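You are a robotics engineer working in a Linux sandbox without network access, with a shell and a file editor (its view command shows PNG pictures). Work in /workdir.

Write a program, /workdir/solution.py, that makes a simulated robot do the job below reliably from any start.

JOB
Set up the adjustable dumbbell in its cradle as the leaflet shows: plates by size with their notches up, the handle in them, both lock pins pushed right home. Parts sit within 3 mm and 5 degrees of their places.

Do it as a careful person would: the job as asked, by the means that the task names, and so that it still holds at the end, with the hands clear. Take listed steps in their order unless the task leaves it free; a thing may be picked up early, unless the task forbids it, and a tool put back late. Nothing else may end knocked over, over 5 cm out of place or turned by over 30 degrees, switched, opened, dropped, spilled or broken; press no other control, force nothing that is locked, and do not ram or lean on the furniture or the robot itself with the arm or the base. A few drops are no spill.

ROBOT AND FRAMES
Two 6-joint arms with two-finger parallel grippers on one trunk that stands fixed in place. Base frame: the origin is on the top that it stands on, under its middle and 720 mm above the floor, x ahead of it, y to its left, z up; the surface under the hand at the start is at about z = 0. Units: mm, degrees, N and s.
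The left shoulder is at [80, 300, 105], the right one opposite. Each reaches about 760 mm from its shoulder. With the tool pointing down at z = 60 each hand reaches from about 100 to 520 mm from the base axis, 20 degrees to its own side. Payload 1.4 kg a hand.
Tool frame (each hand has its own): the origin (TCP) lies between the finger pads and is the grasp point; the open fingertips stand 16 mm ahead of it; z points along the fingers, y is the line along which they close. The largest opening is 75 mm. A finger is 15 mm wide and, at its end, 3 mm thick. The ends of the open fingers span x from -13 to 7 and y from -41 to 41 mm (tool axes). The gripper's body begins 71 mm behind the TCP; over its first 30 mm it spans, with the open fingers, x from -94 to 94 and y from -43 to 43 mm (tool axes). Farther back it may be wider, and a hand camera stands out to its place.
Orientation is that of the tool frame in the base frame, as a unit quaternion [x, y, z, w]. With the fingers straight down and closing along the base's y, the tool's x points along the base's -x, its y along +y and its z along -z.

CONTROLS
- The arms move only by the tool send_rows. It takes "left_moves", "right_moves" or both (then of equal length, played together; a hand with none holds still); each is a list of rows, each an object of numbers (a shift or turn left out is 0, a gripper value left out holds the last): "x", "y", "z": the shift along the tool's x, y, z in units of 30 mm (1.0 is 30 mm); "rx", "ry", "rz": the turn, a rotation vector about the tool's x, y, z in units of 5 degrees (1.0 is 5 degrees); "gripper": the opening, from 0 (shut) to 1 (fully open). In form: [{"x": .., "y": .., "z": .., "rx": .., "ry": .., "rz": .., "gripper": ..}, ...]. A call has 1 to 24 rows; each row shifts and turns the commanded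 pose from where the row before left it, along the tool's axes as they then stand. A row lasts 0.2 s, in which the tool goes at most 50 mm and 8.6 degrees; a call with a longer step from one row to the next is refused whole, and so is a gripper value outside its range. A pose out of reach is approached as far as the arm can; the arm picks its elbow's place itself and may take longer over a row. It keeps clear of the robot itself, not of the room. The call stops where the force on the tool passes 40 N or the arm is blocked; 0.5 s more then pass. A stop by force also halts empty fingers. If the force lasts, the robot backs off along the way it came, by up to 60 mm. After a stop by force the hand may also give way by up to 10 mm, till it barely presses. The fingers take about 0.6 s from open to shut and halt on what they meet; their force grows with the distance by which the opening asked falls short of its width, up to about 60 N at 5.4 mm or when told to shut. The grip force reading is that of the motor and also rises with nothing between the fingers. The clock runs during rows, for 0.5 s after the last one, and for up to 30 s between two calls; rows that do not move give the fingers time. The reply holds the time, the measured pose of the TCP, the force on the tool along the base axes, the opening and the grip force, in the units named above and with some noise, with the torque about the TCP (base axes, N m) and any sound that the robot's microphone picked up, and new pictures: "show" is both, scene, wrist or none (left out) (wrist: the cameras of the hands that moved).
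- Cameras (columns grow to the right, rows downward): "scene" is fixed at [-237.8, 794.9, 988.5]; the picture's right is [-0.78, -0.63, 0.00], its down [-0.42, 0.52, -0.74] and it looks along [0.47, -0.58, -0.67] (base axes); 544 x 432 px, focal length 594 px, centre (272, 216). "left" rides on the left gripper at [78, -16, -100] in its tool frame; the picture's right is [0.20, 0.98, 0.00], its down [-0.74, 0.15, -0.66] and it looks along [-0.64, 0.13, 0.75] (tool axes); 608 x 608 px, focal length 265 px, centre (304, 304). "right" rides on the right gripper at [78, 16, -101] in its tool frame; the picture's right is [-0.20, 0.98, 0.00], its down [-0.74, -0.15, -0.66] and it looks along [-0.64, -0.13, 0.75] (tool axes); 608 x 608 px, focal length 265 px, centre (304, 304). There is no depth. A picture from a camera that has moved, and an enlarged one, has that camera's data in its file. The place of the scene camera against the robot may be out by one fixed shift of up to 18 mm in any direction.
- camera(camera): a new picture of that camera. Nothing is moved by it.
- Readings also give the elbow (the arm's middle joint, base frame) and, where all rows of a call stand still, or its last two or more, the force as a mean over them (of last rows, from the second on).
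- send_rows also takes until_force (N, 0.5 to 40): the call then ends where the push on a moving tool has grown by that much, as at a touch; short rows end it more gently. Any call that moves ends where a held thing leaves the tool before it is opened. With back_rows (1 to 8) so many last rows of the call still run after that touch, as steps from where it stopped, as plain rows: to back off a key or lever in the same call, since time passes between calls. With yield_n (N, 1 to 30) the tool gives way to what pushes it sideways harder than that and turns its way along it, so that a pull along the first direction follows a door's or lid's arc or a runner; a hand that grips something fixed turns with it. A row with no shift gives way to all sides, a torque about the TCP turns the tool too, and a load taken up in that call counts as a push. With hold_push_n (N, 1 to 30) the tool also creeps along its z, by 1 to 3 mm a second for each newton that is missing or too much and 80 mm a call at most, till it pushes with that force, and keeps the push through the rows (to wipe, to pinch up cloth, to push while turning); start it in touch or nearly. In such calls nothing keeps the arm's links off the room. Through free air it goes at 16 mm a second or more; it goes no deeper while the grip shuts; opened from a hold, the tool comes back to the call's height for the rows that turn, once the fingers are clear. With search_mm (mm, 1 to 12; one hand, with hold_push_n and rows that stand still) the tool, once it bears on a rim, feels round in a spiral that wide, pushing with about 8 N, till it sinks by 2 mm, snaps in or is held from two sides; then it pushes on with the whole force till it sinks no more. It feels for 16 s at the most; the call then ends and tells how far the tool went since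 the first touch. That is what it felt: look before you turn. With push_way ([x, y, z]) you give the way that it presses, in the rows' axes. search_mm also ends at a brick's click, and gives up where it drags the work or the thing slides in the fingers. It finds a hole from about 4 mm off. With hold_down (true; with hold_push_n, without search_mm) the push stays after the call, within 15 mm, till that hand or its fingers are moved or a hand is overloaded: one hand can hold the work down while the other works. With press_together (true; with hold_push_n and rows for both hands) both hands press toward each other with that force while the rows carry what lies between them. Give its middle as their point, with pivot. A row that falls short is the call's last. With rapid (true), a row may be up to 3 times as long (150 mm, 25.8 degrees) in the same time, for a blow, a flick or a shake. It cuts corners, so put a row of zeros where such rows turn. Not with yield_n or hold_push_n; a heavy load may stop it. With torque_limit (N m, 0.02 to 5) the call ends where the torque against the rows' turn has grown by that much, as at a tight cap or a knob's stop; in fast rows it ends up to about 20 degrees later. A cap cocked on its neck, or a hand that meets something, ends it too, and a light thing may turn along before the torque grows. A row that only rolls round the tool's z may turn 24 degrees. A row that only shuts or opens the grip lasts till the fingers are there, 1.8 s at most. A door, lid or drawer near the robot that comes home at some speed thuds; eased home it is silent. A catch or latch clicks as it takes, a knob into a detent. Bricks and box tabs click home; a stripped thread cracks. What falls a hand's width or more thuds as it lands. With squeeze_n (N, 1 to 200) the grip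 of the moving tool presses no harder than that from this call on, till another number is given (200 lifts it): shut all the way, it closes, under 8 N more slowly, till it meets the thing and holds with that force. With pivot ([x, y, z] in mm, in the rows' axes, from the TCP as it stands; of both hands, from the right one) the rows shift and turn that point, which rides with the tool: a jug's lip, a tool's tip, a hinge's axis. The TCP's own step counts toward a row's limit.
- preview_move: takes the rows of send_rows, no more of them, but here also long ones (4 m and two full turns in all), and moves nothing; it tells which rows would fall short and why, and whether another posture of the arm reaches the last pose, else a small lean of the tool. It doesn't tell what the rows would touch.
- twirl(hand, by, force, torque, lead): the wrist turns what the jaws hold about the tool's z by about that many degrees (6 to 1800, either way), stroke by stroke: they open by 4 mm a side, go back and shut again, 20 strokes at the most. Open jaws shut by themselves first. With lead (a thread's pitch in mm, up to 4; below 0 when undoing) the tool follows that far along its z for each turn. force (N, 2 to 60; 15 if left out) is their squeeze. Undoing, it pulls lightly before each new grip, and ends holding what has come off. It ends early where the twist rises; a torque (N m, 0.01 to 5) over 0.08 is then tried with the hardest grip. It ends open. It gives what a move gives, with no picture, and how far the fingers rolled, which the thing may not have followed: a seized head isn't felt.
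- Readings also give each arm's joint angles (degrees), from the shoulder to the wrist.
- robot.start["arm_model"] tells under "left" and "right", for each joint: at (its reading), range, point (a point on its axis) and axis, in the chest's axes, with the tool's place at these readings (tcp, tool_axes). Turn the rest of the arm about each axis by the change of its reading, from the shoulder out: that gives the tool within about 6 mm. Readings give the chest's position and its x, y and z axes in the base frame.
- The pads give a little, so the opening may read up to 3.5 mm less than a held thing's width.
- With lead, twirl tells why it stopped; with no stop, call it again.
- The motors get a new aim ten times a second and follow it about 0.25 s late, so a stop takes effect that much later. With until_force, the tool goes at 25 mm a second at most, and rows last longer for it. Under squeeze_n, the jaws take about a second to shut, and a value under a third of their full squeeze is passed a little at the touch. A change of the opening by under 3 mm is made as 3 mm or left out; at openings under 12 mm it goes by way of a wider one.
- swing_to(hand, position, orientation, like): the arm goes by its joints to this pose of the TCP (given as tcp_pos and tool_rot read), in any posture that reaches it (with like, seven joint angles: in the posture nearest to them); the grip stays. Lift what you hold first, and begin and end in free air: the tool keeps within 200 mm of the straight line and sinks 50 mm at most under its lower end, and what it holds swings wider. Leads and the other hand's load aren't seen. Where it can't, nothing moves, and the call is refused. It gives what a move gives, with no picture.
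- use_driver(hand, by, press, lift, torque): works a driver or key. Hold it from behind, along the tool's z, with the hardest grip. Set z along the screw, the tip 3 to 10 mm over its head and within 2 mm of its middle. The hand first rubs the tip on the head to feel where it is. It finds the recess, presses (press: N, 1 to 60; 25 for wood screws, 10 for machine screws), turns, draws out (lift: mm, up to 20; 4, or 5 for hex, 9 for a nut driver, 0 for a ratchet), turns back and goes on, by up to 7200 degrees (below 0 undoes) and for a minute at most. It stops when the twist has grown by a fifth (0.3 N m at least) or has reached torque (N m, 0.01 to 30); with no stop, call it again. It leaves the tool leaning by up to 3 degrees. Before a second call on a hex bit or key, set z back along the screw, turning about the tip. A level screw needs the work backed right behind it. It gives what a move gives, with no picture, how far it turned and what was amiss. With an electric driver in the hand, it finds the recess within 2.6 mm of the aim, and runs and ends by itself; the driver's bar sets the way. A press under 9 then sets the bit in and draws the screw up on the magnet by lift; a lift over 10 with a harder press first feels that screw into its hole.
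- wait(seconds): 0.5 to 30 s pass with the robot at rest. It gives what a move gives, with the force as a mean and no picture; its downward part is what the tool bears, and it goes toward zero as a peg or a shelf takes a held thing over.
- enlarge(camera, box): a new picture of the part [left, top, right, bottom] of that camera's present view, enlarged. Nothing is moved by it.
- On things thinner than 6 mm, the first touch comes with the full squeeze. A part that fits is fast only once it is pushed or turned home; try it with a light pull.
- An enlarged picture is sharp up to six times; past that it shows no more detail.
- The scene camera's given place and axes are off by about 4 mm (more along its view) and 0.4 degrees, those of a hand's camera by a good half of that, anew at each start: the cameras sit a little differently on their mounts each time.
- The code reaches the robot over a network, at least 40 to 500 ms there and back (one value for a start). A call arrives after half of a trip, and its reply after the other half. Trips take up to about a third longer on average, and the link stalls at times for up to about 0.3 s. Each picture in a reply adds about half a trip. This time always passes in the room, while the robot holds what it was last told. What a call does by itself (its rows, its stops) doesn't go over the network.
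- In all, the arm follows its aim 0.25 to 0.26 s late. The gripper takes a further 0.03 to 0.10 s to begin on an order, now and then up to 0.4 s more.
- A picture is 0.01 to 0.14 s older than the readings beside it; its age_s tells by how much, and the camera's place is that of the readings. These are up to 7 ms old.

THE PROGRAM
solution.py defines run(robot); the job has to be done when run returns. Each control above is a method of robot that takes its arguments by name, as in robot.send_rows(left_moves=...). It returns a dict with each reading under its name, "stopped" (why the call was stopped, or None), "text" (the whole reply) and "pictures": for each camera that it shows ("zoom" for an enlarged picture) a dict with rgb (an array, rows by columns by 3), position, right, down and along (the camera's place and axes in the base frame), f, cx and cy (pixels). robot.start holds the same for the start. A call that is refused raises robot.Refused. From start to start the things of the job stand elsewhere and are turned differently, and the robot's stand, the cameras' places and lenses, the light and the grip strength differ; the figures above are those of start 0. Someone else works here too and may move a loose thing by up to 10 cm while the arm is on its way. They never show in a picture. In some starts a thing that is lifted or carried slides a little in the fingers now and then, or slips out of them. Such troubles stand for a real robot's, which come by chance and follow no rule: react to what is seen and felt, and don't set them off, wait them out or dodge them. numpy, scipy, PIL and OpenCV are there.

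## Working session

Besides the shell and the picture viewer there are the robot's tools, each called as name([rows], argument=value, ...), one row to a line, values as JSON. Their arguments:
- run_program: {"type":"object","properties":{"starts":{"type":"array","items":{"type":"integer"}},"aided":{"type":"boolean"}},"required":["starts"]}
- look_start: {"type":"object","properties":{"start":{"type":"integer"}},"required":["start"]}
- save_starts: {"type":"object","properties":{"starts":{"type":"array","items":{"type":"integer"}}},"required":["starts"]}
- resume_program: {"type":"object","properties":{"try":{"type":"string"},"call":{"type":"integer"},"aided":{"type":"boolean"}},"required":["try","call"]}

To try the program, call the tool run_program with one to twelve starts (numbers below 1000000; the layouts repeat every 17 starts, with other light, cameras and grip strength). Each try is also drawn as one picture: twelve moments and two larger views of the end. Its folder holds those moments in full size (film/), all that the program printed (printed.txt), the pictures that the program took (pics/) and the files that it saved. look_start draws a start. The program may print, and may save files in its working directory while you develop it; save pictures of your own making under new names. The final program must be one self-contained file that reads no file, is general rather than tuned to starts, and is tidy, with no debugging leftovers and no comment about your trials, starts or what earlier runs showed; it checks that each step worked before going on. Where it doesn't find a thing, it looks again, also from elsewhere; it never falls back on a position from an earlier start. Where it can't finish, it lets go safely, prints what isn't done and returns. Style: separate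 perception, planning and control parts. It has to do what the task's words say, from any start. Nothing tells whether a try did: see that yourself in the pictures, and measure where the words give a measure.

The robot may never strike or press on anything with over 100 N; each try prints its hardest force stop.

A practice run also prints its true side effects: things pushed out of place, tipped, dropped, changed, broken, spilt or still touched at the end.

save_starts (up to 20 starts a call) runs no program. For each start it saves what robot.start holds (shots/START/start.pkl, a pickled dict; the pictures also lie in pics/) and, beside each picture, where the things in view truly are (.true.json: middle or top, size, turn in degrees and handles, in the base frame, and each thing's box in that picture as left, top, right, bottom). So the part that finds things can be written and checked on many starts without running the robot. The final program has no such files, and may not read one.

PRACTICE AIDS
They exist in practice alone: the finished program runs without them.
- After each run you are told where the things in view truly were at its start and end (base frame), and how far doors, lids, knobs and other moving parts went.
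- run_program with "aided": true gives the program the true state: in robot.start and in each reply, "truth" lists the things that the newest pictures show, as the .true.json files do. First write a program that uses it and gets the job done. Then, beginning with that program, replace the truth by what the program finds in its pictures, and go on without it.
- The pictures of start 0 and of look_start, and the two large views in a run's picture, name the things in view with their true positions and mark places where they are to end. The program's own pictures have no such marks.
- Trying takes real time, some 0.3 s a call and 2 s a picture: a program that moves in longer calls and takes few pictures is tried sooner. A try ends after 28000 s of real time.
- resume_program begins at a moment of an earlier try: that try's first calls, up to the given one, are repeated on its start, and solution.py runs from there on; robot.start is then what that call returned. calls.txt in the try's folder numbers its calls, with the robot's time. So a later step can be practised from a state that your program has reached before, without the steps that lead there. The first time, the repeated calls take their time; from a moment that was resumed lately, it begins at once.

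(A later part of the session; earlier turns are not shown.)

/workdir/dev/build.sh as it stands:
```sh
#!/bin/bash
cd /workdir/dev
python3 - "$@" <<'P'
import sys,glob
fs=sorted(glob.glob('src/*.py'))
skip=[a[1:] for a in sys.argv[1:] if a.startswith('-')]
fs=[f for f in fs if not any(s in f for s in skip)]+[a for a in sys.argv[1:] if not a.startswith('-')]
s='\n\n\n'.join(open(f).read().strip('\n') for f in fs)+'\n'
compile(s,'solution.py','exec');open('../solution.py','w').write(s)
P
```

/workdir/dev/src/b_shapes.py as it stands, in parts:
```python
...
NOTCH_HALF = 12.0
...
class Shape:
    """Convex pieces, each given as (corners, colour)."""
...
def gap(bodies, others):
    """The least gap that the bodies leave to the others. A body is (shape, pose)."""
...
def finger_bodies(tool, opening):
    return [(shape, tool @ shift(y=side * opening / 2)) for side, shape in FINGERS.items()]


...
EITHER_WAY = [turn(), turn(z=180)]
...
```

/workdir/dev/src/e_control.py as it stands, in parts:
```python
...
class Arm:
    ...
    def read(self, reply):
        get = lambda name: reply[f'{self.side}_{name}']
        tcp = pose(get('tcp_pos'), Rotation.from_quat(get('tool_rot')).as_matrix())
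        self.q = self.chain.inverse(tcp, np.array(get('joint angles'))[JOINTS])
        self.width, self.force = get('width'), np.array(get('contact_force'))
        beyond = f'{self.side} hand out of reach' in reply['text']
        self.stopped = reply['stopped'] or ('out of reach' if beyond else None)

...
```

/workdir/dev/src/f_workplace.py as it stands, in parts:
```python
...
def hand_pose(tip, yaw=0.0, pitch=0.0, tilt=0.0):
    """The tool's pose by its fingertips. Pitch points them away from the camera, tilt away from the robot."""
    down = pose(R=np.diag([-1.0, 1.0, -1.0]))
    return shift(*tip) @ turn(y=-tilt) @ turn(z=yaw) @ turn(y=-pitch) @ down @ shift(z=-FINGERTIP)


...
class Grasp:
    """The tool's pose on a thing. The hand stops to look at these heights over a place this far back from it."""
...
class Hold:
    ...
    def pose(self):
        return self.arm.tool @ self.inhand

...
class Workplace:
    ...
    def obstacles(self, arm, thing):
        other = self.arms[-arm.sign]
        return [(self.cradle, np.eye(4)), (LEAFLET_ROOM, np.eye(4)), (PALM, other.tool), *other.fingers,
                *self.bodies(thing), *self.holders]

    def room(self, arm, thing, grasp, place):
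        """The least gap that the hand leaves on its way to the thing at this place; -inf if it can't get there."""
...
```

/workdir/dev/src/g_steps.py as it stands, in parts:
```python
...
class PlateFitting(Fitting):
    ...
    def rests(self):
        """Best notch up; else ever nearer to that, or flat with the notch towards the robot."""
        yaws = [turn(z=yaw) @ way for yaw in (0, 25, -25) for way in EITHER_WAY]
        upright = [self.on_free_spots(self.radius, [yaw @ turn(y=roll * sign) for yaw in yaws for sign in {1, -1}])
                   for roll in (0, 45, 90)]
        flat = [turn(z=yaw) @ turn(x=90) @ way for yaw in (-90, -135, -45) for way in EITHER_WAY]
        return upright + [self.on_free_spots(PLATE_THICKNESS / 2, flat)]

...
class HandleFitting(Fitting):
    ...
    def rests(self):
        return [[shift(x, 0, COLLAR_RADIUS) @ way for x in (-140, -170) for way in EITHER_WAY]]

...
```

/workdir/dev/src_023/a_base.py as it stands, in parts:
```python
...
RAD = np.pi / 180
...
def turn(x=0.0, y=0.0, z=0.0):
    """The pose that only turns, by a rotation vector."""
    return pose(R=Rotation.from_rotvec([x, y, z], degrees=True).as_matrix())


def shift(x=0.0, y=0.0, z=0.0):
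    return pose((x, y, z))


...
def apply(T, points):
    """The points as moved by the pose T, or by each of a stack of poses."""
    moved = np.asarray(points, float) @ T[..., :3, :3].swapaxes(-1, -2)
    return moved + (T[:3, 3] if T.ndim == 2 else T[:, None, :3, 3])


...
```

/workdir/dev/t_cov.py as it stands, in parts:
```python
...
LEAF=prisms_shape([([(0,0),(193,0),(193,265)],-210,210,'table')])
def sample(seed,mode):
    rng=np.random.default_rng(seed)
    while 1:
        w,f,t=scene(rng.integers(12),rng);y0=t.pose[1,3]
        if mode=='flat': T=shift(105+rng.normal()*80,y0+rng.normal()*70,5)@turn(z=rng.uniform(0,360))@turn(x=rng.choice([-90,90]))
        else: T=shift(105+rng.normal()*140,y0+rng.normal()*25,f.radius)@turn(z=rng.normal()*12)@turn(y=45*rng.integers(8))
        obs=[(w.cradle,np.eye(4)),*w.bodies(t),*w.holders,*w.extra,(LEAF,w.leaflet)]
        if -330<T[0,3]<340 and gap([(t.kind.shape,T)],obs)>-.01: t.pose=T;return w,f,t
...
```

```bash
cd /workdir/dev && cat src/g_steps.py
```

```text
# ---------------------------------------------------------------------------------------------
# Planning: the job's steps. Each one looks before it acts and checks what it has done; after a
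# Trouble it is called again, and goes on from the state that things are in.
# ---------------------------------------------------------------------------------------------

PLATE_TOPS = AXIS_HEIGHT + max(PLATE_RADIUS.values())
ATTEMPTS = 8
FREE_SPOTS = [(-10, 265), (-20, 330), (-130, 160)]       # beside the cradle's left end; the right one mirrors them


class Bearings:
    """Finds the cradle and calibrates an arm by several views of it."""

    def __init__(self, work, side):
        self.work, self.side, self.name = work, side, f'find the cradle with the {SIDE_NAMES[side]} hand'

    def carry_out(self):
        work = self.work
        arm = work.use(self.side)
        for lookout in FIRST_LOOKOUTS:
            arm.calibration.restart(np.eye(4))
            work.travel(arm, lookout_pose(lookout, self.side), FULL_OPENING)
            if self.recognise(arm) and self.calibrate(arm):
                return
        arm.calibration.restart(np.eye(4))
        work.busy.discard(arm)
        raise Trouble('the cradle was not found')

    def recognise(self, arm):
        view = arm.look()
        for guess in likely_poses(Evidence(view, CRADLE, []), WORK_AREA[::3], 2):
            arm.calibration.restart(CRADLE.plainest(guess))
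            arm.place_view(view)
            if arm.orient(view, CRADLE.shape, least=0.42):
                return True
        return False

    def calibrate(self, arm):
        good = 0
        for lookout in [((-20, 60, 115), -20, 15), ((-20, 110, 145), -80, 20), ((20, 140, 145), 15, 20)]:
            self.work.go(arm, lookout_pose(lookout, self.side))
            good += arm.orient(arm.look(), CRADLE.shape, least=0.4)
        return good >= 2

    def abandon(self):
        """Nothing is held yet."""


class Fitting:
    """One part's way to its place. A subclass tells how it is grasped, lifted, put in, looked at and mended."""

    def __init__(self, work, name, kind, sides, place):
        self.work, self.name, self.kind, self.sides, self.place = work, name, kind, sides, place
        self.side, self.thing, self.rest = sides[0], None, None

    @property
    def arm(self):
        return self.work.arms[self.side]

    @property
    def off(self):
        """How far the thing is from its place, as a twist."""
        return to_twist(inv(self.place) @ self.thing.pose)

    def is_in(self):
        return (np.abs(self.off) < self.MENDABLE).all()

    def carry_out(self):
        work = self.work
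        if work.hold and work.hold.grasp is not self.grasp:
            work.set_down(self.rest)
        if work.lost:
            work.search()
        if self.thing not in work.loose:
            self.thing = work.find(self.kind, self.sides, self.LOOKOUT)
        if not work.hold and not self.is_in():
            self.fetch()
        if work.hold:
            self.lift()
            self.put_in()
        self.check()

    def fetch(self):
        """Takes the thing in the usual grasp; one that lies wrong for that is first put right."""
        work, thing = self.work, self.thing
        arm = work.use(self.side)
        for _ in range(3):
            if not thing.strayed or thing.pose[2, 2] > 0.975 and work.room(arm, thing, self.grasp, thing.pose) > -2:
                return work.pick(arm, thing, self.grasp)
            grasp, self.rest = work.plan_regrasp(arm, thing, self.other_grasps, self.rests())
            work.pick(arm, thing, grasp)
            work.set_down(self.rest)
        raise Trouble(f'the {self.kind.name} still lies wrong')

    def check(self):
        """Mends what is off, then counts the thing as part of the cradle."""
        work, thing = self.work, self.thing
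        for _ in range(4):
            fit = self.inspect()
            thing.pose = fit.pose
            if fit.support < 0.25 or not self.is_in():
                work.lose(thing, 'does not show at its place')
            if (np.abs(self.off) < self.TOLERANCE).all():
                work.loose.remove(thing)
                work.cradle = work.cradle.joined(self.kind.shape, self.place)
                return
            self.mend()
        raise Trouble(f'the {self.kind.name} does not sit right')

    def abandon(self):
        """Puts down whatever is still in the hand."""
        hold = self.work.hold
        if hold:
            if hold.grasp is self.grasp:
                self.lift()
            self.work.set_down(self.work.plan_rest(hold.arm, hold.thing, [hold.grasp], self.rests())[1])

    def on_free_spots(self, height, turns):
        return [shift(x, self.side * y, height) @ T for x, y in FREE_SPOTS for T in turns]


class PlateFitting(Fitting):
    LOOKOUT = 'behind'
    TOLERANCE, MENDABLE = [3, 3, 3, 4, 3.5, 4], [9, 5, 9, 8, 22, 8]

    def __init__(self, work, colour, end, slot):
        name = f'seat a {colour} plate in slot {slot + 1} of the {SIDE_NAMES[end]} end'
        place = shift(0, end * (FIRST_DIVIDER + SLOT_PITCH * (slot + 0.5)), AXIS_HEIGHT)
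        super().__init__(work, name, PLATES[colour], [end], place)
        self.radius = radius = PLATE_RADIUS[colour]
        self.grasp = Grasp(hand_pose((-19, 0, radius - 12), 0, 20), PLATE_THICKNESS, 27, (137 - 2 * radius, 20), 0)
        # The fingers must stay above the outer neighbour, so the plate drops the last bit by itself.
        self.drop = 2 if slot == 5 else 8 if slot == SLOTS[colour][0] else 14

    @cached_property
    def other_grasps(self):
        """By the faces, anywhere round the rim; or across the ring, from the notch to one of the flats."""
        radius, grasps = self.radius, []
        for opening, pitch, yaw, angle in product((27, 19), (10, -5, 25, -20, 40), (0, 180), range(45, 360, 45)):
            place = turn(y=angle) @ hand_pose((0, 0, radius - 16), yaw, pitch)
            grasps.append(Grasp(place, PLATE_THICKNESS, opening))
        leans = (35, 20, 10, 0, 45, 55, 72, 88, -10, -20, -35)
        for flat, lean, way, face in product((90, -90, 180, 135, -135), leans, (1, -1), EITHER_WAY):
            prong = abs(flat) == 90
            inner, along = (NOTCH_HALF, -0.2 * radius * np.sign(flat)) if prong else (8.5, 0)
            tip = along, (radius + inner) / 2, 7 * abs(np.sin(lean * RAD)) - 4.5
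            place = face @ turn(y=flat) @ turn(x=90) @ hand_pose(tip, 90 - 90 * way, lean)
            if prong or abs(lean) < 40:
                grasps.append(Grasp(place, radius - inner, radius - inner + (14 if lean < 60 else 9)))
        return grasps

    def rests(self):
        """Best notch up; else ever nearer to that, or flat with the notch towards the robot."""
        yaws = [turn(z=yaw) @ way for yaw in (0, 25, -25) for way in EITHER_WAY]
        upright = [self.on_free_spots(self.radius, [yaw @ turn(y=roll * sign) for yaw in yaws for sign in {1, -1}])
                   for roll in (0, 45, 90)]
        flat = [turn(z=yaw) @ turn(x=90) @ way for yaw in (-90, -135, -45) for way in EITHER_WAY]
        return upright + [self.on_free_spots(PLATE_THICKNESS / 2, flat)]

    def sight_face(self):
        """The plate over its end of the cradle, as the other hand sees it."""
        work, thing = self.work, self.thing
        view = work.observe(work.arms[-self.side], box_corners((0, thing.pose[1, 3], 90), (110, 40, 100)))
        cov = spread(6, 0.7, 6, 0.3, 10, 0.3)
        return sight(view, self.kind.shape, thing.pose, cov, work.around(thing) + self.arm.fingers)

    def measure(self, both_hands):
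        """Measures anew how the held plate lies: its face by the other hand, its edge by the holding one."""
        work, hold = self.work, self.work.hold
        face = self.sight_face() if both_hands else None
        view = work.observe(self.arm, np.r_[box_corners((0, hold.pose[1, 3], DIVIDER_TOP), (58, 30, 0)),
                                            box_corners(hold.pose[:3, 3], (40, 8, 40))])
        slack = 0.7
        if face:
            hold.note(face.pose if face.support > 0.3 else hold.pose)
            slack = 0.7 if face.support > 0.3 else 3
        cov = spread(slack, 1.5, slack, 0.2, slack, 0.2)
        fit = sight(view, self.kind.shape, hold.pose, cov, work.around(self.thing), 0.4)
        if fit.support > 0.22:
            self.arm.calibration.learn_pad_plane(apply(inv(view.pose), fit.pose[:3, 3]))
        hold.note(fit.pose if fit.support > 0.22 else hold.pose)

    def bring(self, height, aside, both_hands=False, **options):
        """Aims the plate at a pose over its place; returns by how much it misses that."""
        self.work.carry(shift(0, aside, height) @ self.place, **options)
        self.measure(both_hands)
        return self.off - [0, aside, height, 0, 0, 0]

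    @property
    def carrying_height(self):
        return PLATE_TOPS + 10 + 1.05 * self.radius

    def lift(self):
        here = self.thing.pose
        self.work.carry(shift(z=25) @ here, at_height(levelled(here), self.carrying_height), pace=20)

    def put_in(self):
        work, place, arm = self.work, self.place, self.arm
        hover = DIVIDER_TOP + self.radius - AXIS_HEIGHT + 8
        work.carry(at_height(shift(y=-4 * self.side) @ place, self.carrying_height) @ turn(y=-12))
        work.carry(shift(0, -4 * self.side, hover + 14) @ place, pace=15)
        self.measure(both_hands=True)
        for aside in (0, 0, 2, -2, 4, -4):
            for k in range(4):
                off = self.bring(hover - 2 * k, aside, pace=6)
                if abs(off[0]) < 2.5 and abs(off[1]) < 0.7:
                    break
            if self.bring(self.drop, aside, both_hands=True, pace=5, free=False)[2] < 4.5:
                break
            work.carry(shift(0, aside, hover + 8) @ place, pace=8)
        else:
            raise Trouble(f'the {self.kind.name} does not go into its slot')
        work.release(16)
        self.thing.pose, self.thing.strayed = place, False
        work.go(arm, at_height(arm.tool, 150), pace=15)

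    def inspect(self):
        return self.sight_face()

    def mend(self):
        """Rolls a plate that hangs askew in its seat back, with the shut fingertips in its notch."""
        work, arm = self.work, self.arm
        x, _, z = apply(self.thing.pose, [0, 0, self.radius - 9])

        def tip(x, height):
            return hand_pose((x, self.place[1, 3], z + height), 0, 15)
        work.travel(arm, tip(x, 30), 0)
        for height in (14, 0):
            work.observe(arm)
            work.go(arm, tip(x, height), pace=5, free=height > 0)
        work.go(arm, tip(-3.5 * np.sign(x), 0), pace=3, free=False)
        work.go(arm, tip(0, 0), tip(0, 40), pace=6)


class HandleFitting(Fitting):
    LOOKOUT = 'middle'
    TOLERANCE, MENDABLE = [3, 3, 3.5, 3, 4, 3], [5, 5, 5, 4, 6, 4]
    CARRYING_HEIGHT = PLATE_TOPS + COLLAR_RADIUS + 15

    def __init__(self, work):
        super().__init__(work, 'lay the handle in the plates', HANDLE, [RIGHT, LEFT], shift(z=AXIS_HEIGHT))
        self.other_grasps = [Grasp(hand_pose((0, 0, 0), yaw, 8, tilt) @ shift(z=FINGERTIP - 3), 28, 60)
                             for tilt in (0, 20, -20) for yaw in (90, -90)]
        self.grasp, self.seen = None, None

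    def rests(self):
        return [[shift(x, 0, COLLAR_RADIUS) @ way for x in (-140, -170) for way in EITHER_WAY]]

    def fetch(self):
        self.side = LEFT if (inv(self.work.arms[RIGHT].calibration.base) @ self.thing.pose)[1, 3] > 70 else RIGHT
        self.grasp = Grasp(hand_pose((0, 0, 0), -90 * self.side, 8, 16) @ shift(z=FINGERTIP - 3), 28, 60, (100, 50), 0)
        super().fetch()

    def lift(self):
        self.work.carry(at_height(levelled(self.thing.pose), self.CARRYING_HEIGHT), pace=12)

    def measure(self):
        """Along its axis the holding hand sees the handle better, across it the other hand does."""
        work, thing = self.work, self.thing
        work.look_at_held(spread(1, 1, 1, 3, 1, 1))
        view = work.observe(work.arms[-self.side])
        cov = spread(2, 2, 1.5, 0.7, 1, 0.7)
        fit = sight(view, HANDLE.shape, thing.pose, cov, work.around(thing) + self.arm.fingers, 0.45)
        self.seen = to_twist(inv(self.place) @ fit.pose) if fit.support > 0.28 else self.off
        self.seen[1] += 0.7 * (self.off[1] - self.seen[1])

    def bring(self, height, aside=0.0, **options):
        """Moves the handle by as much as it was last seen to be off; returns whether it got down that far."""
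        correction = shift(0, aside, height) @ self.place @ inv(self.place @ from_twist(self.seen))
        self.work.go(self.arm, correction @ self.arm.tool, **options)
        self.measure()
        return self.seen[2] < height + 4.5

    def steer(self, height, across, along, aside=0.0):
        for k in (3, 2, 1, 0):
            if not self.bring(height + k, aside, pace=6) and self.seen[2] > height + 10:
                return False
            if abs(self.seen[0]) + abs(self.seen[5]) * RAD * 160 < across and abs(self.seen[1] - aside) < along:
                break
        return True

    def put_in(self):
        work, arm = self.work, self.arm
        work.look_at_held(spread(2, 2, 2, 3, 3, 2))
        work.travel(work.arms[-self.side], hand_pose((0, -self.side * 235, 215), 90 * self.side, 35, 18), FULL_OPENING)
        work.carry(at_height(self.place, self.CARRYING_HEIGHT), pace=15)
        self.measure()
        if not (self.steer(98, 4, 1.2) and self.steer(78, 4, 2) and self.steer(64, 1.8, 2)):
            raise Trouble('the handle does not pass the plates')
        for aside in (0, 0, 0, 1, -1, 2, -2):
            if not self.steer(28, 3, 0.7, aside):
                raise Trouble('the handle does not go into the notches')
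            if self.bring(10, aside, pace=5, free=False):
                break
        else:
            raise Trouble('the handle does not go down between the dividers')
        self.bring(-4, pace=5, free=False)
        if self.seen[2] > 4:
            raise Trouble('the handle does not go down into its seats')
        work.release(45)
        self.thing.pose, self.thing.strayed = self.place, False
        work.go(arm, shift(z=100) @ arm.tool, pace=15)

    def inspect(self):
        view = self.work.observe(self.arm)
        return sight(view, HANDLE.shape, self.place, spread(2, 1, 3, 1, 3, 1), self.work.around(self.thing))

    def mend(self):
        self.fetch()
        self.lift()
        self.put_in()


class PinFitting(Fitting):
    LOOKOUT = 'before'
    TOLERANCE, MENDABLE = [3, 2.2, 3, 5, 180, 5], [6, PIN_LENGTH + 20, 6, 8, 180, 8]
    GRIP_POINT, PUSH = 15.5, 14.0

    def __init__(self, work, end):
        face = FIRST_DIVIDER + SLOT_PITCH * 5.5 + PLATE_THICKNESS / 2
        super().__init__(work, f'push the {SIDE_NAMES[end]} lock pin home', PIN, [end],
                         turn(z=90 - 90 * end) @ shift(0, face, AXIS_HEIGHT - HOLE_DROP))
        self.bare_spot = self.place @ shift(-70 * end, PIN_LENGTH + 76, 8)
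        tool = hand_pose((0, self.GRIP_POINT, 0), 90, -34) @ shift(z=5)
        self.grasp = Grasp(tool, 2 * KNOB_RADIUS, 50, (90, 45, 15), 0)
        self.other_grasps = [Grasp(hand_pose((0, 11, -6), yaw, pitch), 2 * KNOB_RADIUS, 45)
                             for pitch in (10, -15, 30) for yaw in (90, -90)]

    def rests(self):
        yaws = [turn(z=90 - 90 * self.side + yaw) for yaw in (0, 25, -25, 90, -90)]
        return [[shift(x, self.side * y, KNOB_RADIUS) @ yaw for x, y in ((-10, 330), (-180, 300)) for yaw in group]
                for group in (yaws[:3], yaws[3:])]

    def lift(self):
        if self.is_in():
            self.work.carry(self.place @ shift(y=PIN_LENGTH + 25), pace=6, free=False)
        self.work.carry(shift(z=48) @ levelled(self.thing.pose), pace=10)

    @property
    def tip(self):
        """Where the pin's tip is from the mouth of its hole."""
        return apply(inv(self.place) @ self.thing.pose, [0, -PIN_LENGTH, 0])

    def observe(self):
        """The cradle's ends may lie in shadow, so the picture is read warily."""
        return self.work.observe(self.arm, wary=True)

    def measure(self):
        """Takes the pin over the bare bench, where its outline shows well, and measures how it is held."""
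        hold = self.work.hold
        self.work.carry(self.bare_spot, pace=15)
        fit = sight_held_pin(self.arm.look(), hold.pose, self.GRIP_POINT)
        hold.note(fit.pose if fit.support > 0.25 else hold.pose)
        if abs((self.grasp.pose @ hold.inhand)[2, 1]) > np.sin(8 * RAD):
            self.abandon()
            raise Trouble('the pin has turned in the fingers')

    def sight_hole(self, view, hole):
        """Where the hole shows in the plate's face, from where it should be; the given place if it doesn't show."""
        plate = (PLATES['red'].blocks, self.place @ shift(0, -PLATE_THICKNESS / 2, HOLE_DROP))
        fit = sight(view, HOLE, self.place, spread(2, 0.05, 2, 0.05, 0.05, 0.05), [plate, (PIN.shape, self.thing.pose)])
        return (inv(self.place) @ fit.pose)[:3, 3] if fit.support > 0.45 and fit.count > 30 else hole

    def bring(self, *tips, **options):
        """Takes the tip through these points, given from the mouth of the hole, and looks."""
        self.work.carry(*[self.place @ shift(x, y + PIN_LENGTH, z) for x, y, z in tips], **options)
        return self.observe()

    def enter(self):
        """Puts the tip into the hole and returns the hole's place.

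        One camera can't tell well how far off the tip is, so it comes along the line of sight, where that
        doesn't matter. Each try has a run-up, since the joints are steadiest when they keep their direction.
        """
        hole = np.zeros(3)
        for _ in range(4):
            self.measure()
            self.bring((0, 15, 22), pace=12)
            view = self.bring((0, 12, 0), pace=6)
            hole = self.sight_hole(view, hole)
            line = (inv(self.place) @ view.pose)[:3, 3] - self.tip
            line /= line[1]
            for _ in range(6):
                self.bring(hole + 20 * line, pace=8, free=False)
                hole = self.sight_hole(self.bring(hole + 6 * line, pace=4), hole)
                if np.linalg.norm(self.tip - hole - self.tip[1] * line) < 1.3:
                    break
            self.bring(hole - 2.5 * line, hole - [0, 10, 0], pace=3, free=False)
            if self.tip[1] < -6:
                return hole
            self.bring(hole + [0, 20, 0], pace=8)
        raise Trouble('the pin does not find its hole')

    def put_in(self):
        work, arm = self.work, self.arm
        work.cradle = work.cradle.joined(HOLE, self.place)
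        if self.thing.strayed:
            work.travel(arm, shift(z=20) @ self.bare_spot @ inv(work.hold.inhand))
        hole = self.enter()
        for depth in (40, 70, PIN_LENGTH - 2):
            self.bring(hole - [0, depth, 0], pace=5, free=False)
            if self.tip[1] > 22 - depth:
                raise Trouble('the pin sticks in its hole')
        work.release(50)
        self.thing.strayed = False
        self.back_off()
        self.mend()

    def back_off(self):
        tool = self.arm.tool
        self.work.go(self.arm, shift(y=self.side * 20) @ tool, shift(0, self.side * 45, 12) @ tool, pace=6)

    def inspect(self):
        cov = spread(0.7, 4, 0.7, 0.5, 0.1, 0.5)
        fit = sight(self.observe(), PIN.shape, self.thing.pose, cov, self.work.around(self.thing))
        too_deep = max(0, -(inv(self.place) @ fit.pose)[1, 3])       # the knob can't pass the plate
        return fit._replace(pose=fit.pose @ shift(y=too_deep))

    def mend(self):
        """Pushes the pin right home, with the shut fingertips on its knob."""
        work, arm = self.work, self.arm

        def tip(gap):
            return self.place @ hand_pose((0, KNOB_LENGTH + 6 + gap, -4), 90, -34)
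        arm.grip(0)
        work.go(arm, tip(self.off[1] + 12), pace=8)
        self.observe()
        work.go(arm, tip(0), pace=4, free=False)
        arm.bear((0, 0, FINGERTIP), (0, self.side * self.PUSH, 0))
        try:
            work.go(arm, tip(0), pace=4, free=False)
        finally:
            arm.bear()
        self.thing.pose = self.place
        self.back_off()


def job_steps(work):
    """The leaflet's steps, in their order."""
    bearings = [Bearings(work, side) for side in SIDE_NAMES]
    plates = [PlateFitting(work, colour, end, slot)
              for colour in PLATES for end in SIDE_NAMES for slot in SLOTS[colour]]
    return [*bearings, *plates, HandleFitting(work), *[PinFitting(work, end) for end in SIDE_NAMES]]


def attempt(robot, action):
    for _ in range(ATTEMPTS):
        try:
            action()
            return True
        except (Trouble, robot.Refused) as trouble:
            print(f'Trouble: {trouble}.')
    return False


def run(robot):
    work = Workplace(robot)
    steps = job_steps(work)
    while steps and attempt(robot, steps[0].carry_out):
        steps.pop(0)
    if steps:
        attempt(robot, steps[0].abandon)
    attempt(robot, work.clear_hands)
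    print('Not done: ' + '; '.join(step.name for step in steps) + '.' if steps else 'The dumbbell is set up.')
```

```bash
cd /workdir/dev && for f in t_plan.py t_cov.py t_g.py trace.py dbg.py x_drop.py show.py util.py; do echo "=== $f"; cat $f; done
```

```text
=== t_plan.py
from show import *
import time
def mkwork(run,n):
    calls,st=pickle.load(open(f'../runs/{run}/calls.pkl','rb'));key,d=state_at(run,n+1)
    w=object.__new__(Workplace);w.arms={};w.hold=None;w.lost=[];w.busy=set()
    for e,x in d['arms'].items():
        a=object.__new__(Arm);a.sign=e;a.side=SIDE_NAMES[e];a.chain=Chain(st['arm_model'][a.side],pose(st['chest position'],np.transpose(st['chest axes'])))
        a.calibration=c=Calibration(a.chain,x[2]);c.state,c.cov,c.nominal_mount,c.cradle=x[:4];w.arms[e]=a;a.width=75
        a.q=a.solve(hand_pose((-20,e*170,230),-60*e,55,20))
    K={k.name:k for k in [HANDLE,PIN,*PLATES.values()]}
    w.cradle=Shape(d['pieces']);w.holders=[(RACK_CELL,T) for T in d['holders']];w.loose=[]
    for nm,T,s,l in d['loose']:
        t=Thing(K[nm],T);t.strayed=s;(w.lost if l else w.loose).append(t)
    return w
def desc(f,g):
    k=f.other_grasps.index(g)
    return ('face',list(product((27, 19), (10, -15, 35), (0, 180), range(45, 360, 45)))[k]) if k<84 else ('prong',list(product((35, 20, 0, 55, 72, 88, -20), (1, -1), (0,1), (1, -1)))[k-84])
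if __name__=='__main__':
    for run,n,T in(('022_start114',39,from_twist([112.1,116.2,5,-29.6,-109.9,107.1])),('022_start113',50,from_twist([106.4,207.3,62,-17,0,0]))):
        w=mkwork(run,n);t=[t for t in w.loose if t.strayed][0];t.pose=T;f=PlateFitting(w,'red',1,5);a=w.arms[1];t0=time.time()
        print([(x.kind.colour,x.pose[:3,3].round()) for x in w.loose])
        R=[(w.room(a,t,g,t.pose),desc(f,g)) for g in f.other_grasps];print(time.time()-t0)
        for r in sorted(R,reverse=True)[:8]: print('  ',round(r[0],1),r[1])
        t0=time.time()
        try: g,rest=w.plan_regrasp(a,t,f.other_grasps,f.rests());print(desc(f,g),to_twist(rest).round(),time.time()-t0)
        except Trouble as e: print(e,time.time()-t0)
    g=f.other_grasps[84];print('tool z in plate',g.pose[:3,2],'tool x',g.pose[:3,0],'tip',apply(g.pose,[0,0,16]))
=== t_cov.py
from t_plan import *
import sys
RACK={1:dict(red=(180,294),blue=(256,370),black=(218,332)),-1:dict(red=(180,294),blue=(218,332),black=(256,370))}
_W=mkwork('027_start316',39)
def scene(k,rng):
    w=_W;w.cradle=CRADLE.shape;w.loose=[];w.holders=[];w.lost=[]
    steps=job_steps(w)[2:14];things=[]
    for f in steps:
        c=f.kind.colour;y=f.side*RACK[f.side][c][0 if SLOTS[c][0]==round((abs(f.place[1,3])-FIRST_DIVIDER)/SLOT_PITCH-.5) else 1]
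        things.append(Thing(f.kind,shift(105,y,f.kind.height)));w.holders.append((RACK_CELL,shift(105,y,0)))
    for f in steps[:k]: w.cradle=w.cradle.joined(f.kind.shape,f.place)
    w.loose=things[k:];things[k].strayed=True
    w.extra=[(HANDLE.shape,shift(rng.uniform(-212,-100),rng.uniform(-25,25),40)@turn(z=rng.uniform(-20,20))),(PIN.shape,shift(-120,325,12)),(PIN.shape,shift(-120,-325,12)@turn(z=180))]
    w.leaflet=shift(rng.uniform(174,195),rng.uniform(-75,52),0)
    return w,steps[k],things[k]
LEAF=prisms_shape([([(0,0),(193,0),(193,265)],-210,210,'table')])
def sample(seed,mode):
    rng=np.random.default_rng(seed)
    while 1:
        w,f,t=scene(rng.integers(12),rng);y0=t.pose[1,3]
        if mode=='flat': T=shift(105+rng.normal()*80,y0+rng.normal()*70,5)@turn(z=rng.uniform(0,360))@turn(x=rng.choice([-90,90]))
        else: T=shift(105+rng.normal()*140,y0+rng.normal()*25,f.radius)@turn(z=rng.normal()*12)@turn(y=45*rng.integers(8))
        obs=[(w.cradle,np.eye(4)),*w.bodies(t),*w.holders,*w.extra,(LEAF,w.leaflet)]
        if -330<T[0,3]<340 and gap([(t.kind.shape,T)],obs)>-.01: t.pose=T;return w,f,t
if __name__=='__main__':
    known=int(sys.argv[3]);ok=0;N=int(sys.argv[2]);t0=time.time()
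    for seed in range(N):
        w,f,t=sample(seed,sys.argv[1]);a=w.arms[f.side]
        if known: LEAFLET_ROOM=Shape([(apply(w.leaflet,LEAF.corners),'table')]);globals()['LEAFLET_ROOM']=LEAFLET_ROOM;Workplace.obstacles.__globals__['LEAFLET_ROOM']=LEAFLET_ROOM
        best=max(w.room(a,t,g,t.pose) for g in f.other_grasps);ok+=best>1
        if best<=1: print(seed,t.kind.colour,len(w.loose),t.pose[:3,3].round(),'up',t.pose[:3,2].round(1),round(best,1),w.leaflet[:2,3].round())
    print(ok,'of',N,time.time()-t0)
=== t_g.py
from t_cov import *
w,f,t=sample(1,'flat')
for g in f.other_grasps[140:]:
    r=gap(finger_bodies(g.pose,g.opening),[(f.kind.shape,np.eye(4))]);c=gap(finger_bodies(g.pose,g.width),[(f.kind.shape,np.eye(4))])
    if g.pose[1,2]<0 and f.other_grasps.index(g)%4<2: print(apply(g.pose,[0,0,16]).round(1),g.pose[:3,2].round(2),g.pose[:3,0].round(2),g.width,round(r,1),round(c,1))
=== trace.py
# dev-only tracing
import time as _time,traceback as _tb
_run=run;_t0=_time.time();TR={}
def _wrap(o,name,after):
    f=getattr(o,name) if not isinstance(o,dict) else o[name]
    def g(*a,**k):
        r=f(*a,**k);after(r,*a,**k);return r
    if isinstance(o,dict): o[name]=g
    else: setattr(o,name,g)
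NAMES={'red':'small','blue':'medium','black':'large','orange':'dumbbell handle','yellow':'lock pin'}
def _C():
    if 'C' not in TR:
        b=inv(TR['work'].arms[1].calibration.base)[:3,3]
        if b[0]<100: return np.zeros(3)
        TR['C']=np.array([350,min((-20,-70,-120),key=lambda y:abs(y-b[1])),0.])
    return TR['C']
def _truth(shape,T):
    col=shape.pieces[0][1]
    if col not in NAMES or not robot.truth: return ''
    p=apply(T,[0,-37,0]) if col=='yellow' else T[:3,3]
    t=robot.near(NAMES[col],p+_C())
    return '' if not t else 'true-est %s y%s t%s'%((np.subtract(t['centre'],_C())-p).round(1),t.get('yaw'),t.get('tilt'))
_loc=locate
def locate(view,shape,*a,**k):
    f=_loc(view,shape,*a,**k);TR['fit']=f;TR['tried']=shape.pieces[0][1]=='grey';return f
def _sight(f,view,shape,guess,*a,**k):
    log('  sight',robot.n,shape.pieces[0][1],'%.2f'%f.support,f.count,tw(f.pose).round(1),_truth(shape,f.pose))
    TR['views'][-1][3].append((shape.pieces[0][1],f.pose,f.support))
_wrap(globals(),'sight',_sight)
def _look(v,a,*z): TR['views'].append([robot.n,a.side,(v.pose,a.width,a.calibration.mount),[]])
_wrap(Arm,'look',_look)
def _ori(r,a,v,*x,**k):
    log('  orient',robot.n,a.side[0],'%.2f'%TR['fit'].support,TR['fit'].count,'' if r else 'FAILED') if r or TR.pop('tried',0) else None;TR['tried']=0;TR['views'][-1][2]=(v.pose,a.width,a.calibration.mount)
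_wrap(Arm,'orient',_ori)
def _mv(ok,a,*s,**k):
    g=s[-1];log('  go',robot.n,a.side[0],g[:3,3].round(),'err',np.r_[a.tool[:3,3]-g[:3,3],tw(a.tool@inv(g))[3:]].round(1),'F',a.force,'w',a.width,'' if ok else 'STOPPED %s q %s'%(a.stopped,a.q.round()))
    if not ok: log(robot.last['text'][:300])
    for l in robot.last['text'].split('\n'):
        if 'sound' in l or 'heard' in l: log('   ',l)
_wrap(Arm,'move',_mv)
_wrap(Arm,'grip',lambda r,a,o,*x,**k:log('  grip',robot.n,o,a.width,[l for l in robot.last['text'].split('\n') if 'sound' in l or 'heard' in l] or ''))
_wrap(globals(),'find_all',lambda r,v,kind,*a:log(' found',kind.name,[tw(T).round().tolist() for T in r]))
def _stray(r,views,kind,near,known): log(' stray',robot.n,kind.name,len(views),None if r is None else (tw(r).round(1),'normal',r[:3,1].round(2),'up',r[:3,2].round(2),_truth(kind.shape,r)))
_wrap(globals(),'find_stray',_stray)
_wrap(Workplace,'plan_rest',lambda r,w,a,t,gs,rs:log(' plan',len(gs),'grasp',tw(r[0].pose).round(),r[0].width,'tool',tw(r[0].tool(t.pose)).round(),'rest',tw(r[1]).round()))
_att=attempt
def attempt(rb,action):
    step=action.__self__;work=TR['work']
    key=getattr(step,'name','clear')+('' if action.__name__!='abandon' else ' abandon')
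    if TR.get('skip') and key!=TR['skip']: return True
    if TR.get('skip') and TR.get('thing') is not None: step.thing=TR['thing'];work.hold and setattr(work.hold,'grasp',step.grasp)
    TR['skip']=None
    if STOP_AT and STOP_AT(key): raise Halt()
    def st():
        log('==',key,'call',robot.n,'t',robot.last.get('time'),'real %.0f'%(_time.time()-_t0))
        TR['states'][robot.n]=(key,_dump(work,step));TR['step']=step
        try: action()
        except Trouble as t: log('TROUBLE',robot.n,t);raise
    return _att(rb,st)
class Halt(Exception): pass
def _dump(w,step):
    h=w.hold;al=w.loose+w.lost;t=getattr(step,'thing',None)
    return pickle.dumps(dict(arms={e:(a.calibration.state,a.calibration.cov,a.calibration.nominal_mount,a.calibration.cradle,a.aim,a.bias,a.load) for e,a in w.arms.items()},
      pieces=w.cradle.pieces,loose=[(t.kind.name,t.pose,t.strayed,t in w.lost) for t in al],holders=[T for _,T in w.holders],thing=al.index(t) if t in al else None,busy=[a.side for a in w.busy],hold=h and (h.arm.side,al.index(h.thing),h.inhand)))
_init=Workplace.__init__
def _winit(w,r):
    _init(w,r);TR['work']=w
    if RESUME:
        key,d=pickle.load(open('/workdir/runs/%s/trace.pkl'%RESUME[0],'rb'))['states'][RESUME[1]];d=pickle.loads(d);TR['skip']=key;robot.n=RESUME[1]
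        if not isinstance(key,str):
            TR['skip']='seat a %s plate in slot %d of the %s end'%(key[1][0],key[1][2]+1,SIDE_NAMES[key[1][1]]) if key[0]=='seat_plate' else 'lay the handle in the plates' if key[0]=='seat_handle' else 'push the %s lock pin home'%SIDE_NAMES[key[1][0]]
            d['holders']=[at_height(levelled(T),0) for n,T in d['loose'] if 'plate' in n];d['loose']=[(n,T,False,False) for n,T in d['loose']];d['thing']=None
        for e,x in d['arms'].items():
            a=w.arms[e];c=a.calibration;c.state,c.cov,c.nominal_mount,c.cradle,a.aim,a.bias,a.load=x
        K={k.name:k for k in [HANDLE,PIN,*PLATES.values()]};A={a.side:a for a in w.arms.values()}
        w.cradle=Shape(d['pieces']);w.busy={A[s] for s in d['busy']};w.holders=[(RACK_CELL,T) for T in d['holders']];al=[]
        for n,T,s,l in d['loose']:
            t=Thing(K[n],T);t.strayed=s;al.append(t);(w.lost if l else w.loose).append(t)
        TR['thing']=None if d['thing'] is None else al[d['thing']]
        if d['hold']:
            s,k,H=d['hold'][:3];w.hold=Hold(A[s],al[k],Grasp(None,0,0));w.hold.inhand=H
Workplace.__init__=_winit
def run(r):
    global robot
    robot=Rec(r);TR.update(views=[],states={})
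    if RESUME: full_start(robot);robot.n=0
    try: _run(robot)
    except Halt: print('halted')
    except Exception: log(_tb.format_exc());raise
    finally:
        robot.save();pickle.dump(dict(views=TR['views'],states=TR['states']),open('trace.pkl','wb'))
        for a in TR['work'].arms.values(): log('cal',a.calibration.state[:18].round(1))
        log('END calls',robot.n,'t',robot.last.get('time'),'real %.0f'%(_time.time()-_t0))
=== dbg.py
import pickle,time as _time
np.set_printoptions(precision=2,suppress=True,linewidth=220)
LOG=open('log.txt','w')
def log(*a): print(*a,file=LOG,flush=True)
_N=[0]
def snap(view,bodies,tag='',s=1):
    img=cv2.resize(np.uint8(255*(view.rgb[:,:,::-1]/255.)**.7),None,fx=s,fy=s,interpolation=cv2.INTER_CUBIC)
    for k,(sh,T) in enumerate(bodies):
        col=[(0,255,0),(0,255,255),(255,0,255)][min(k,2)]
        for u in view.pixels(apply(T,visible_edges(view,sh,T,bodies[:k]+bodies[k+1:],4).points)): cv2.circle(img,tuple(int(x) for x in ((u+.5)*s-.5)*16),9,col,-1,cv2.LINE_AA,4)
    _N[0]+=1;cv2.putText(img,tag,(4,600*s),0,.5,(0,255,255));cv2.imwrite('s%03d.jpg'%_N[0],img,[1,92])
def tw(T): return to_twist(T)
def truths(reply,name):
    t=reply.get('truth') or []
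    if isinstance(t,dict): t=t.get('things',[])
    return [x for x in t if name in x['name']]
class Rec:
    """records calls"""
    def __init__(s,robot):
        s.r=robot;s.start=robot.start;s.Refused=robot.Refused;s.calls=[];s.last=robot.start;s.truth=robot.start.get('truth');s.n=0
    def __getattr__(s,name):
        f=getattr(s.r,name)
        def g(**k):
            o=f(**k);s.n+=1;s.last=o
            if o.get('pictures'): s.truth=o.get('truth')
            s.calls.append((s.n,name,k,{a:b for a,b in o.items() if a not in('pictures','text')},s.note));return o
        return g
    note=None
    def save(s): pickle.dump((s.calls,{a:b for a,b in s.start.items() if a!='pictures'}),open('calls.pkl','wb'))
    def near(s,name,p):
        t=truths({'truth':s.truth},name)
        if not t: return None
        t=min(t,key=lambda t:np.linalg.norm(np.subtract(t['centre'],p)));return t
def full_start(robot):
    st=dict(robot.start);st['pictures']=dict(st.get('pictures') or {})
    for h in('left','right'):
        if h not in st['pictures']: st['pictures'][h]=robot.camera(camera=h)['pictures'][h]
    robot.start=st
=== x_drop.py
# dev only: lets go of things on purpose to practise the recovery
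import random as _rd
_lift=PlateFitting.lift
def _lift2(s):
    if getattr(s,'dropped',0) or not DROP(s.name): return _lift(s)
    s.dropped=1;g=_rd.Random(s.name+str(s.work.arms[1].calibration.nominal_mount[0,3].round(3)))
    here=s.thing.pose;z=g.uniform(here[2,3]+40,s.carrying_height);T=at_height(here,z)
    k=(z-here[2,3])/100
    s.work.carry(shift(z=25)@here,shift(g.uniform(-12,12)*k,g.uniform(-7,7)*k,0)@T@turn(y=g.uniform(-25,15)*k,x=g.uniform(-4,4)*k),pace=20)
    log('DROP',robot.n,tw(s.thing.pose).round());s.arm.grip(16);robot.wait(seconds=1);s.work.go(s.arm,shift(z=40)@s.arm.tool,shift(z=41)@s.arm.tool) if 0 else None
    h=s.work.hold;s.work.hold=None;s.arm.bear();s.work.lose(h.thing,'was dropped on purpose')
PlateFitting.lift=_lift2
=== show.py
"""show.py run cols scale crop call..."""
from core import *
import re,os
KIND={k.colour:k for k in[HANDLE,PIN,*PLATES.values()]}
def getview(run,n):
    tr=pickle.load(open(f'../runs/{run}/trace.pkl','rb'));fs=[f for f in sorted(glob.glob(f'../runs/{run}/pics/*.png'),key=lambda f:int(os.path.basename(f).split('_')[0])) if re.search(r'(left|right|zoom).*png',f)]
    fs=fs[len(fs)-len(tr['views']):];k=[v[0] for v in tr['views']].index(n);_,side,(P,w,M),fits=tr['views'][k]
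    v=View(loadpic(fs[k]));v.pose=P;v.add_hand(inv(M),w);v.fits=fits;v.file=fs[k];v.doubt=spread(.7,.15);v.mount=M;v.width=w;return v
if __name__=='__main__':
    run=sys.argv[1];cols=int(sys.argv[2]);s=float(sys.argv[3]);crop=eval(sys.argv[4]);ims=[]
    for n in sys.argv[5:]:
        v=getview(run,int(n));im=cv2.resize(np.uint8(255*(v.rgb[:,:,::-1]/255.)**.7),None,fx=s,fy=s,interpolation=cv2.INTER_CUBIC)
        if v.fits:
            c,T,_=max(v.fits,key=lambda f:f[2]);draw(v,KIND[c].shape,inv(v.pose)@T,img=im,s=s)
        im=im[int(crop[1]*s):int(crop[3]*s),int(crop[0]*s):int(crop[2]*s)].copy();cv2.putText(im,n,(4,16),0,.55,(0,255,255));ims.append(im)
    ims+=[ims[0]*0]*(-len(ims)%cols);cv2.imwrite('/tmp/a.png',np.vstack([np.hstack(ims[k:k+cols]) for k in range(0,len(ims),cols)]))
_TR={}
def truth_at(run,n):
    if run not in _TR: _TR[run]=pickle.load(open(f'../runs/{run}/calls.pkl','rb'))[0]
    t=[c for c in _TR[run] if c[0]==n][0][3]['truth'];return t['things'] if isinstance(t,dict) else t
def state_at(run,n):
    st=pickle.load(open(f'../runs/{run}/trace.pkl','rb'))['states'];k=max(k for k in st if k<n);return st[k][0],pickle.loads(st[k][1])
def resized(v,s):
    p=dict(rgb=cv2.resize(v.rgb,None,fx=s,fy=s,interpolation=cv2.INTER_AREA),position=v.reported[:3,3],right=v.reported[:3,0],down=v.reported[:3,1],along=v.reported[:3,2]);s=p['rgb'].shape[0]/v.rgb.shape[0]
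    p.update(f=v.f*s,cx=(v.centre[0]+.5)*s,cy=(v.centre[1]+.5)*s);w=View(p);w.pose,w.doubt,w.fits=v.pose,v.doubt,v.fits;w.add_hand(inv(v.mount),v.width);return w
=== util.py
import json,cv2,numpy as np,sys,glob,pickle
sys.path.insert(0,'/workdir')
from mont import mont
np.set_printoptions(precision=2,suppress=True,linewidth=200)
def loadpic(f):
    d=json.load(open(f[:-4]+'.json'));d={k:(np.array(v) if isinstance(v,list) else v) for k,v in d.items()}
    d['rgb']=cv2.imread(f)[:,:,::-1].copy();return d
def ray(p,u,v): return p['along']+p['right']*(u-p['cx'])/p['f']+p['down']*(v-p['cy'])/p['f']
def onz(p,u,v,z):
    r=ray(p,u,v);return p['position']+r*(z-p['position'][2])/r[2]
```

```bash
cd /workdir/dev && export OMP_NUM_THREADS=1 && cat core.py | head -30 && ./build.sh && python3 -W ignore t_g.py
```

```text
import glob as _g
for _f in sorted(_g.glob('/workdir/dev/src/*.py')): exec(compile(open(_f).read(),_f,'exec'))
from util import *
def draw(v,shape,T,others=(),img=None,col=(0,255,0),s=1,sp=3):
    if img is None: img=cv2.resize(np.uint8(255*(v.rgb[:,:,::-1]/255.)**.75),None,fx=s,fy=s,interpolation=cv2.INTER_CUBIC)
    for u in v.pixels(apply(T,visible_edges(v,shape,T,others,sp).points)): cv2.circle(img,tuple(int(x) for x in ((u+.5)*s-.5)*16),10,col,-1,cv2.LINE_AA,4)
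    return img
[-26.   -0.5   8. ] [-0.   -0.82 -0.57] [ 0.   -0.57  0.82] 28.0 7.0 0.0
[-26.   -2.1   8. ] [ 0.   -0.94 -0.34] [ 0.   -0.34  0.94] 28.0 6.3 -0.0
[-26.   -3.3   8. ] [ 0.   -0.98 -0.17] [ 0.   -0.17  0.98] 28.0 5.2 -0.0
[-26.   -4.5   8. ] [ 0. -1. -0.] [ 0. -0.  1.] 28.0 3.6 0.0
[-26.    0.4   8. ] [-0.   -0.71 -0.71] [ 0.   -0.71  0.71] 28.0 7.0 0.0
[-26.    1.2   8. ] [-0.   -0.57 -0.82] [ 0.   -0.82  0.57] 28.0 5.5 0.0
[-26.    2.2   8. ] [-0.   -0.31 -0.95] [ 0.   -0.95  0.31] 28.0 4.5 0.0
[-26.    2.5   8. ] [-0.   -0.03 -1.  ] [ 0.   -1.    0.03] 28.0 4.5 0.0
[-26.   -3.3   8. ] [ 0.   -0.98  0.17] [0.   0.17 0.98] 28.0 2.1 -0.7
[-26.   -2.1   8. ] [ 0.   -0.94  0.34] [0.   0.34 0.94] 28.0 0.4 -1.8
[-26.   -0.5   8. ] [ 0.   -0.82  0.57] [0.   0.57 0.82] 28.0 -1.6 -2.0
[26.  -0.5  8. ] [-0.   -0.82  0.57] [-0.   -0.57 -0.82] 28.0 3.5 -0.0
[26.  -2.1  8. ] [-0.   -0.94  0.34] [ 0.   -0.34 -0.94] 28.0 5.2 -0.0
[26.  -3.3  8. ] [-0.   -0.98  0.17] [ 0.   -0.17 -0.98] 28.0 5.2 -0.0
[26.  -4.5  8. ] [-0. -1. -0.] [ 0. -0. -1.] 28.0 6.8 -0.0
[26.   0.4  8. ] [-0.   -0.71  0.71] [-0.   -0.71 -0.71] 28.0 1.8 -0.5
[26.   1.2  8. ] [-0.   -0.57  0.82] [-0.   -0.82 -0.57] 28.0 0.4 -1.8
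[26.   2.2  8. ] [-0.   -0.31  0.95] [-0.   -0.95 -0.31] 28.0 -2.4 -3.1
[26.   2.5  8. ] [-0.   -0.03  1.  ] [-0.   -1.   -0.03] 28.0 -7.5 -7.8
[26.  -3.3  8. ] [-0.   -0.98 -0.17] [ 0.    0.17 -0.98] 28.0 6.2 -0.0
[26.  -2.1  8. ] [-0.   -0.94 -0.34] [ 0.    0.34 -0.94] 28.0 7.0 -0.0
[26.  -0.5  8. ] [-0.   -0.82 -0.57] [ 0.    0.57 -0.82] 28.0 7.0 -0.0
[ -0.   -0.5 -24.2] [ 0.57 -0.82  0.  ] [-0.82 -0.57  0.  ] 31.5 -0.0 -1.7
[ -0.   -2.1 -24.2] [ 0.34 -0.94  0.  ] [-0.94 -0.34  0.  ] 31.5 1.8 -0.0
[ -0.   -3.3 -24.2] [ 0.17 -0.98  0.  ] [-0.98 -0.17  0.  ] 31.5 2.5 -0.0
[ -0.   -4.5 -24.2] [-0. -1.  0.] [-1.  0.  0.] 31.5 -0.0 -1.8
[ -0.   -3.3 -24.2] [-0.17 -0.98  0.  ] [-0.98  0.17  0.  ] 31.5 -0.0 -2.7
[ -0.   -2.1 -24.2] [-0.34 -0.94  0.  ] [-0.94  0.34  0.  ] 31.5 -0.5 -2.7
[ -0.   -0.5 -24.2] [-0.57 -0.82  0.  ] [-0.82  0.57 -0.  ] 31.5 -3.5 -3.5
[-17.1  -0.5 -17.1] [ 0.41 -0.82 -0.41] [-0.58 -0.57  0.58] 31.5 2.0 -0.0
[-17.1  -2.1 -17.1] [ 0.24 -0.94 -0.24] [-0.66 -0.34  0.66] 31.5 2.9 0.0
[-17.1  -3.3 -17.1] [ 0.12 -0.98 -0.12] [-0.7  -0.17  0.7 ] 31.5 1.8 -0.0
[-17.1  -4.5 -17.1] [ 0. -1.  0.] [-0.71  0.    0.71] 31.5 -0.7 -1.1
[-17.1  -3.3 -17.1] [-0.12 -0.98  0.12] [-0.7   0.17  0.7 ] 31.5 -1.5 -1.2
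[-17.1  -2.1 -17.1] [-0.24 -0.94  0.24] [-0.66  0.34  0.66] 31.5 -1.9 -1.3
[-17.1  -0.5 -17.1] [-0.41 -0.82  0.41] [-0.58  0.57  0.58] 31.5 -3.5 -2.8
[ 17.1  -0.5 -17.1] [ 0.41 -0.82  0.41] [-0.58 -0.57 -0.58] 31.5 -0.9 -1.3
[ 17.1  -2.1 -17.1] [ 0.24 -0.94  0.24] [-0.66 -0.34 -0.66] 31.5 1.2 -0.0
[ 17.1  -3.3 -17.1] [ 0.12 -0.98  0.12] [-0.7  -0.17 -0.7 ] 31.5 2.3 -0.0
[ 17.1  -4.5 -17.1] [-0. -1.  0.] [-0.71  0.   -0.71] 31.5 2.5 -0.6
[ 17.1  -3.3 -17.1] [-0.12 -0.98 -0.12] [-0.7   0.17 -0.7 ] 31.5 1.1 -1.6
[ 17.1  -2.1 -17.1] [-0.24 -0.94 -0.24] [-0.66  0.34 -0.66] 31.5 -0.5 -1.8
[ 17.1  -0.5 -17.1] [-0.41 -0.82 -0.41] [-0.58  0.57 -0.58] 31.5 -1.9 -3.5
```

```bash
cd /workdir/dev && export OMP_NUM_THREADS=1 && python3 - <<'P'
s=open('src/g_steps.py').read()
old=s[s.index("        leans = (35, 20, 10, 0, 45"):s.index("    def rests(self):\n        \"\"\"Best notch up")]
new='''        leans = (35, 20, 10, 0, 45, 55, 72, 88, -10, -20, -35)
        for flat, lean, way, face in product((90, -90, 180, 135, -135), leans, (1, -1), EITHER_WAY):
            inner, along = (NOTCH_HALF, -0.2 * radius * np.sign(flat)) if abs(flat) == 90 else (8.5, 0)
            tip = along, (radius + inner) / 2, 7 * abs(np.sin(lean * RAD)) - 4.5
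            place = face @ turn(y=flat) @ turn(x=90) @ hand_pose(tip, 90 - 90 * way, lean) @ shift(x=1.5 * (lean < 20))
            grasps.append(Grasp(place, radius - inner, radius - inner + (14 if lean < 60 else 9)))
        plate = [(self.kind.shape, np.eye(4))]
        return [grasp for grasp in grasps if gap(finger_bodies(grasp.pose, grasp.opening), plate) > 2]

'''
s=s.replace(old,new);open('src/g_steps.py','w').write(s)
P
cat > t_cov2.py <<'P'
from t_cov import *
def info(g):
    return 'face' if g.width==10 else 'ring%d'%(0 if abs(g.pose[0,1])>.99 else 180 if abs(g.pose[2,1])>.99 else 135)
def setleaf(T):
    S=Shape([(apply(T,LEAF.corners),'table')]);Workplace.obstacles.__globals__['LEAFLET_ROOM']=S
if __name__=='__main__':
    from collections import Counter
    N=int(sys.argv[2]);C=Counter();t0=time.time()
    for seed in range(N):
        w,f,t=sample(seed,sys.argv[1]);a=w.arms[f.side];setleaf(w.leaflet)
        R={}
        for g in f.other_grasps: R[info(g)]=max(R.get(info(g),-99),w.room(a,t,g,t.pose))
        C['any']+=max(R.values())>1;C['basic']+=max(R['face'],R['ring0'])>1;C['any-2']+=max(R.values())>-2
        if max(R.values())<=1: print(seed,t.kind.colour,len(w.loose),t.pose[:3,3].round(),'up',t.pose[:3,2].round(1),{k:round(v,1) for k,v in R.items()},w.leaflet[:2,3].round())
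    print(C,len(f.other_grasps),time.time()-t0)
P
python3 -W ignore t_cov2.py flat 60 > /tmp/f.txt & python3 -W ignore t_cov2.py up 60 > /tmp/u.txt; wait; cat /tmp/f.txt /tmp/u.txt
```

```text
15 blue 5 [ 185. -269.    5.] up [-0.8 -0.5  0. ] {'face': -99, 'ring0': np.float64(-13.7), 'ring135': np.float64(-2.6)} [195.  23.]
19 blue 5 [ 231. -348.    5.] up [ 0.7 -0.7  0. ] {'face': -99, 'ring0': np.float64(-6.1), 'ring135': -99} [179. -70.]
27 blue 5 [ 210. -309.    5.] up [ 0.9 -0.4  0. ] {'face': -99, 'ring0': np.float64(-9.2), 'ring135': -99} [176.  -6.]
32 black 2 [ 239. -223.    5.] up [0.9 0.5 0. ] {'face': -99, 'ring0': np.float64(0.1), 'ring135': -99} [188.  48.]
33 red 11 [181. 300.   5.] up [ 1.  -0.3  0. ] {'face': -99, 'ring0': np.float64(-9.0), 'ring135': -99} [194. -37.]
46 red 10 [ 199. -257.    5.] up [-1.   0.2  0. ] {'face': -99, 'ring0': np.float64(-13.3), 'ring135': np.float64(-7.9)} [193.   4.]
Counter({'any-2': np.int64(55), 'any': np.int64(54), 'basic': np.int64(49)}) 228 65.51155066490173
3 black 3 [-178.  326.   52.] up [0. 0. 1.] {'face': -99, 'ring0': -99, 'ring135': -99} [176. -20.]
27 black 1 [-198. -370.   52.] up [-0.7 -0.   0.7] {'face': -99, 'ring0': -99, 'ring135': -99} [193. -37.]
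29 blue 5 [-200. -303.   46.] up [0.7 0.2 0.7] {'face': -99, 'ring0': -99, 'ring135': -99} [177.   9.]
32 black 2 [ 340. -244.   52.] up [ 0.6 -0.3  0.7] {'face': np.float64(-2.7), 'ring0': -99, 'ring135': np.float64(0.1)} [188.  48.]
37 red 11 [-253.  256.   40.] up [-0.7 -0.1 -0.7] {'face': -99, 'ring0': -99, 'ring135': -99} [181. -18.]
50 blue 6 [-323. -238.   46.] up [0. 0. 1.] {'face': -99, 'ring0': -99, 'ring135': -99} [189. -67.]
Counter({'any-2': np.int64(55), 'any': np.int64(54), 'basic': np.int64(54)}) 228 45.36107873916626
```

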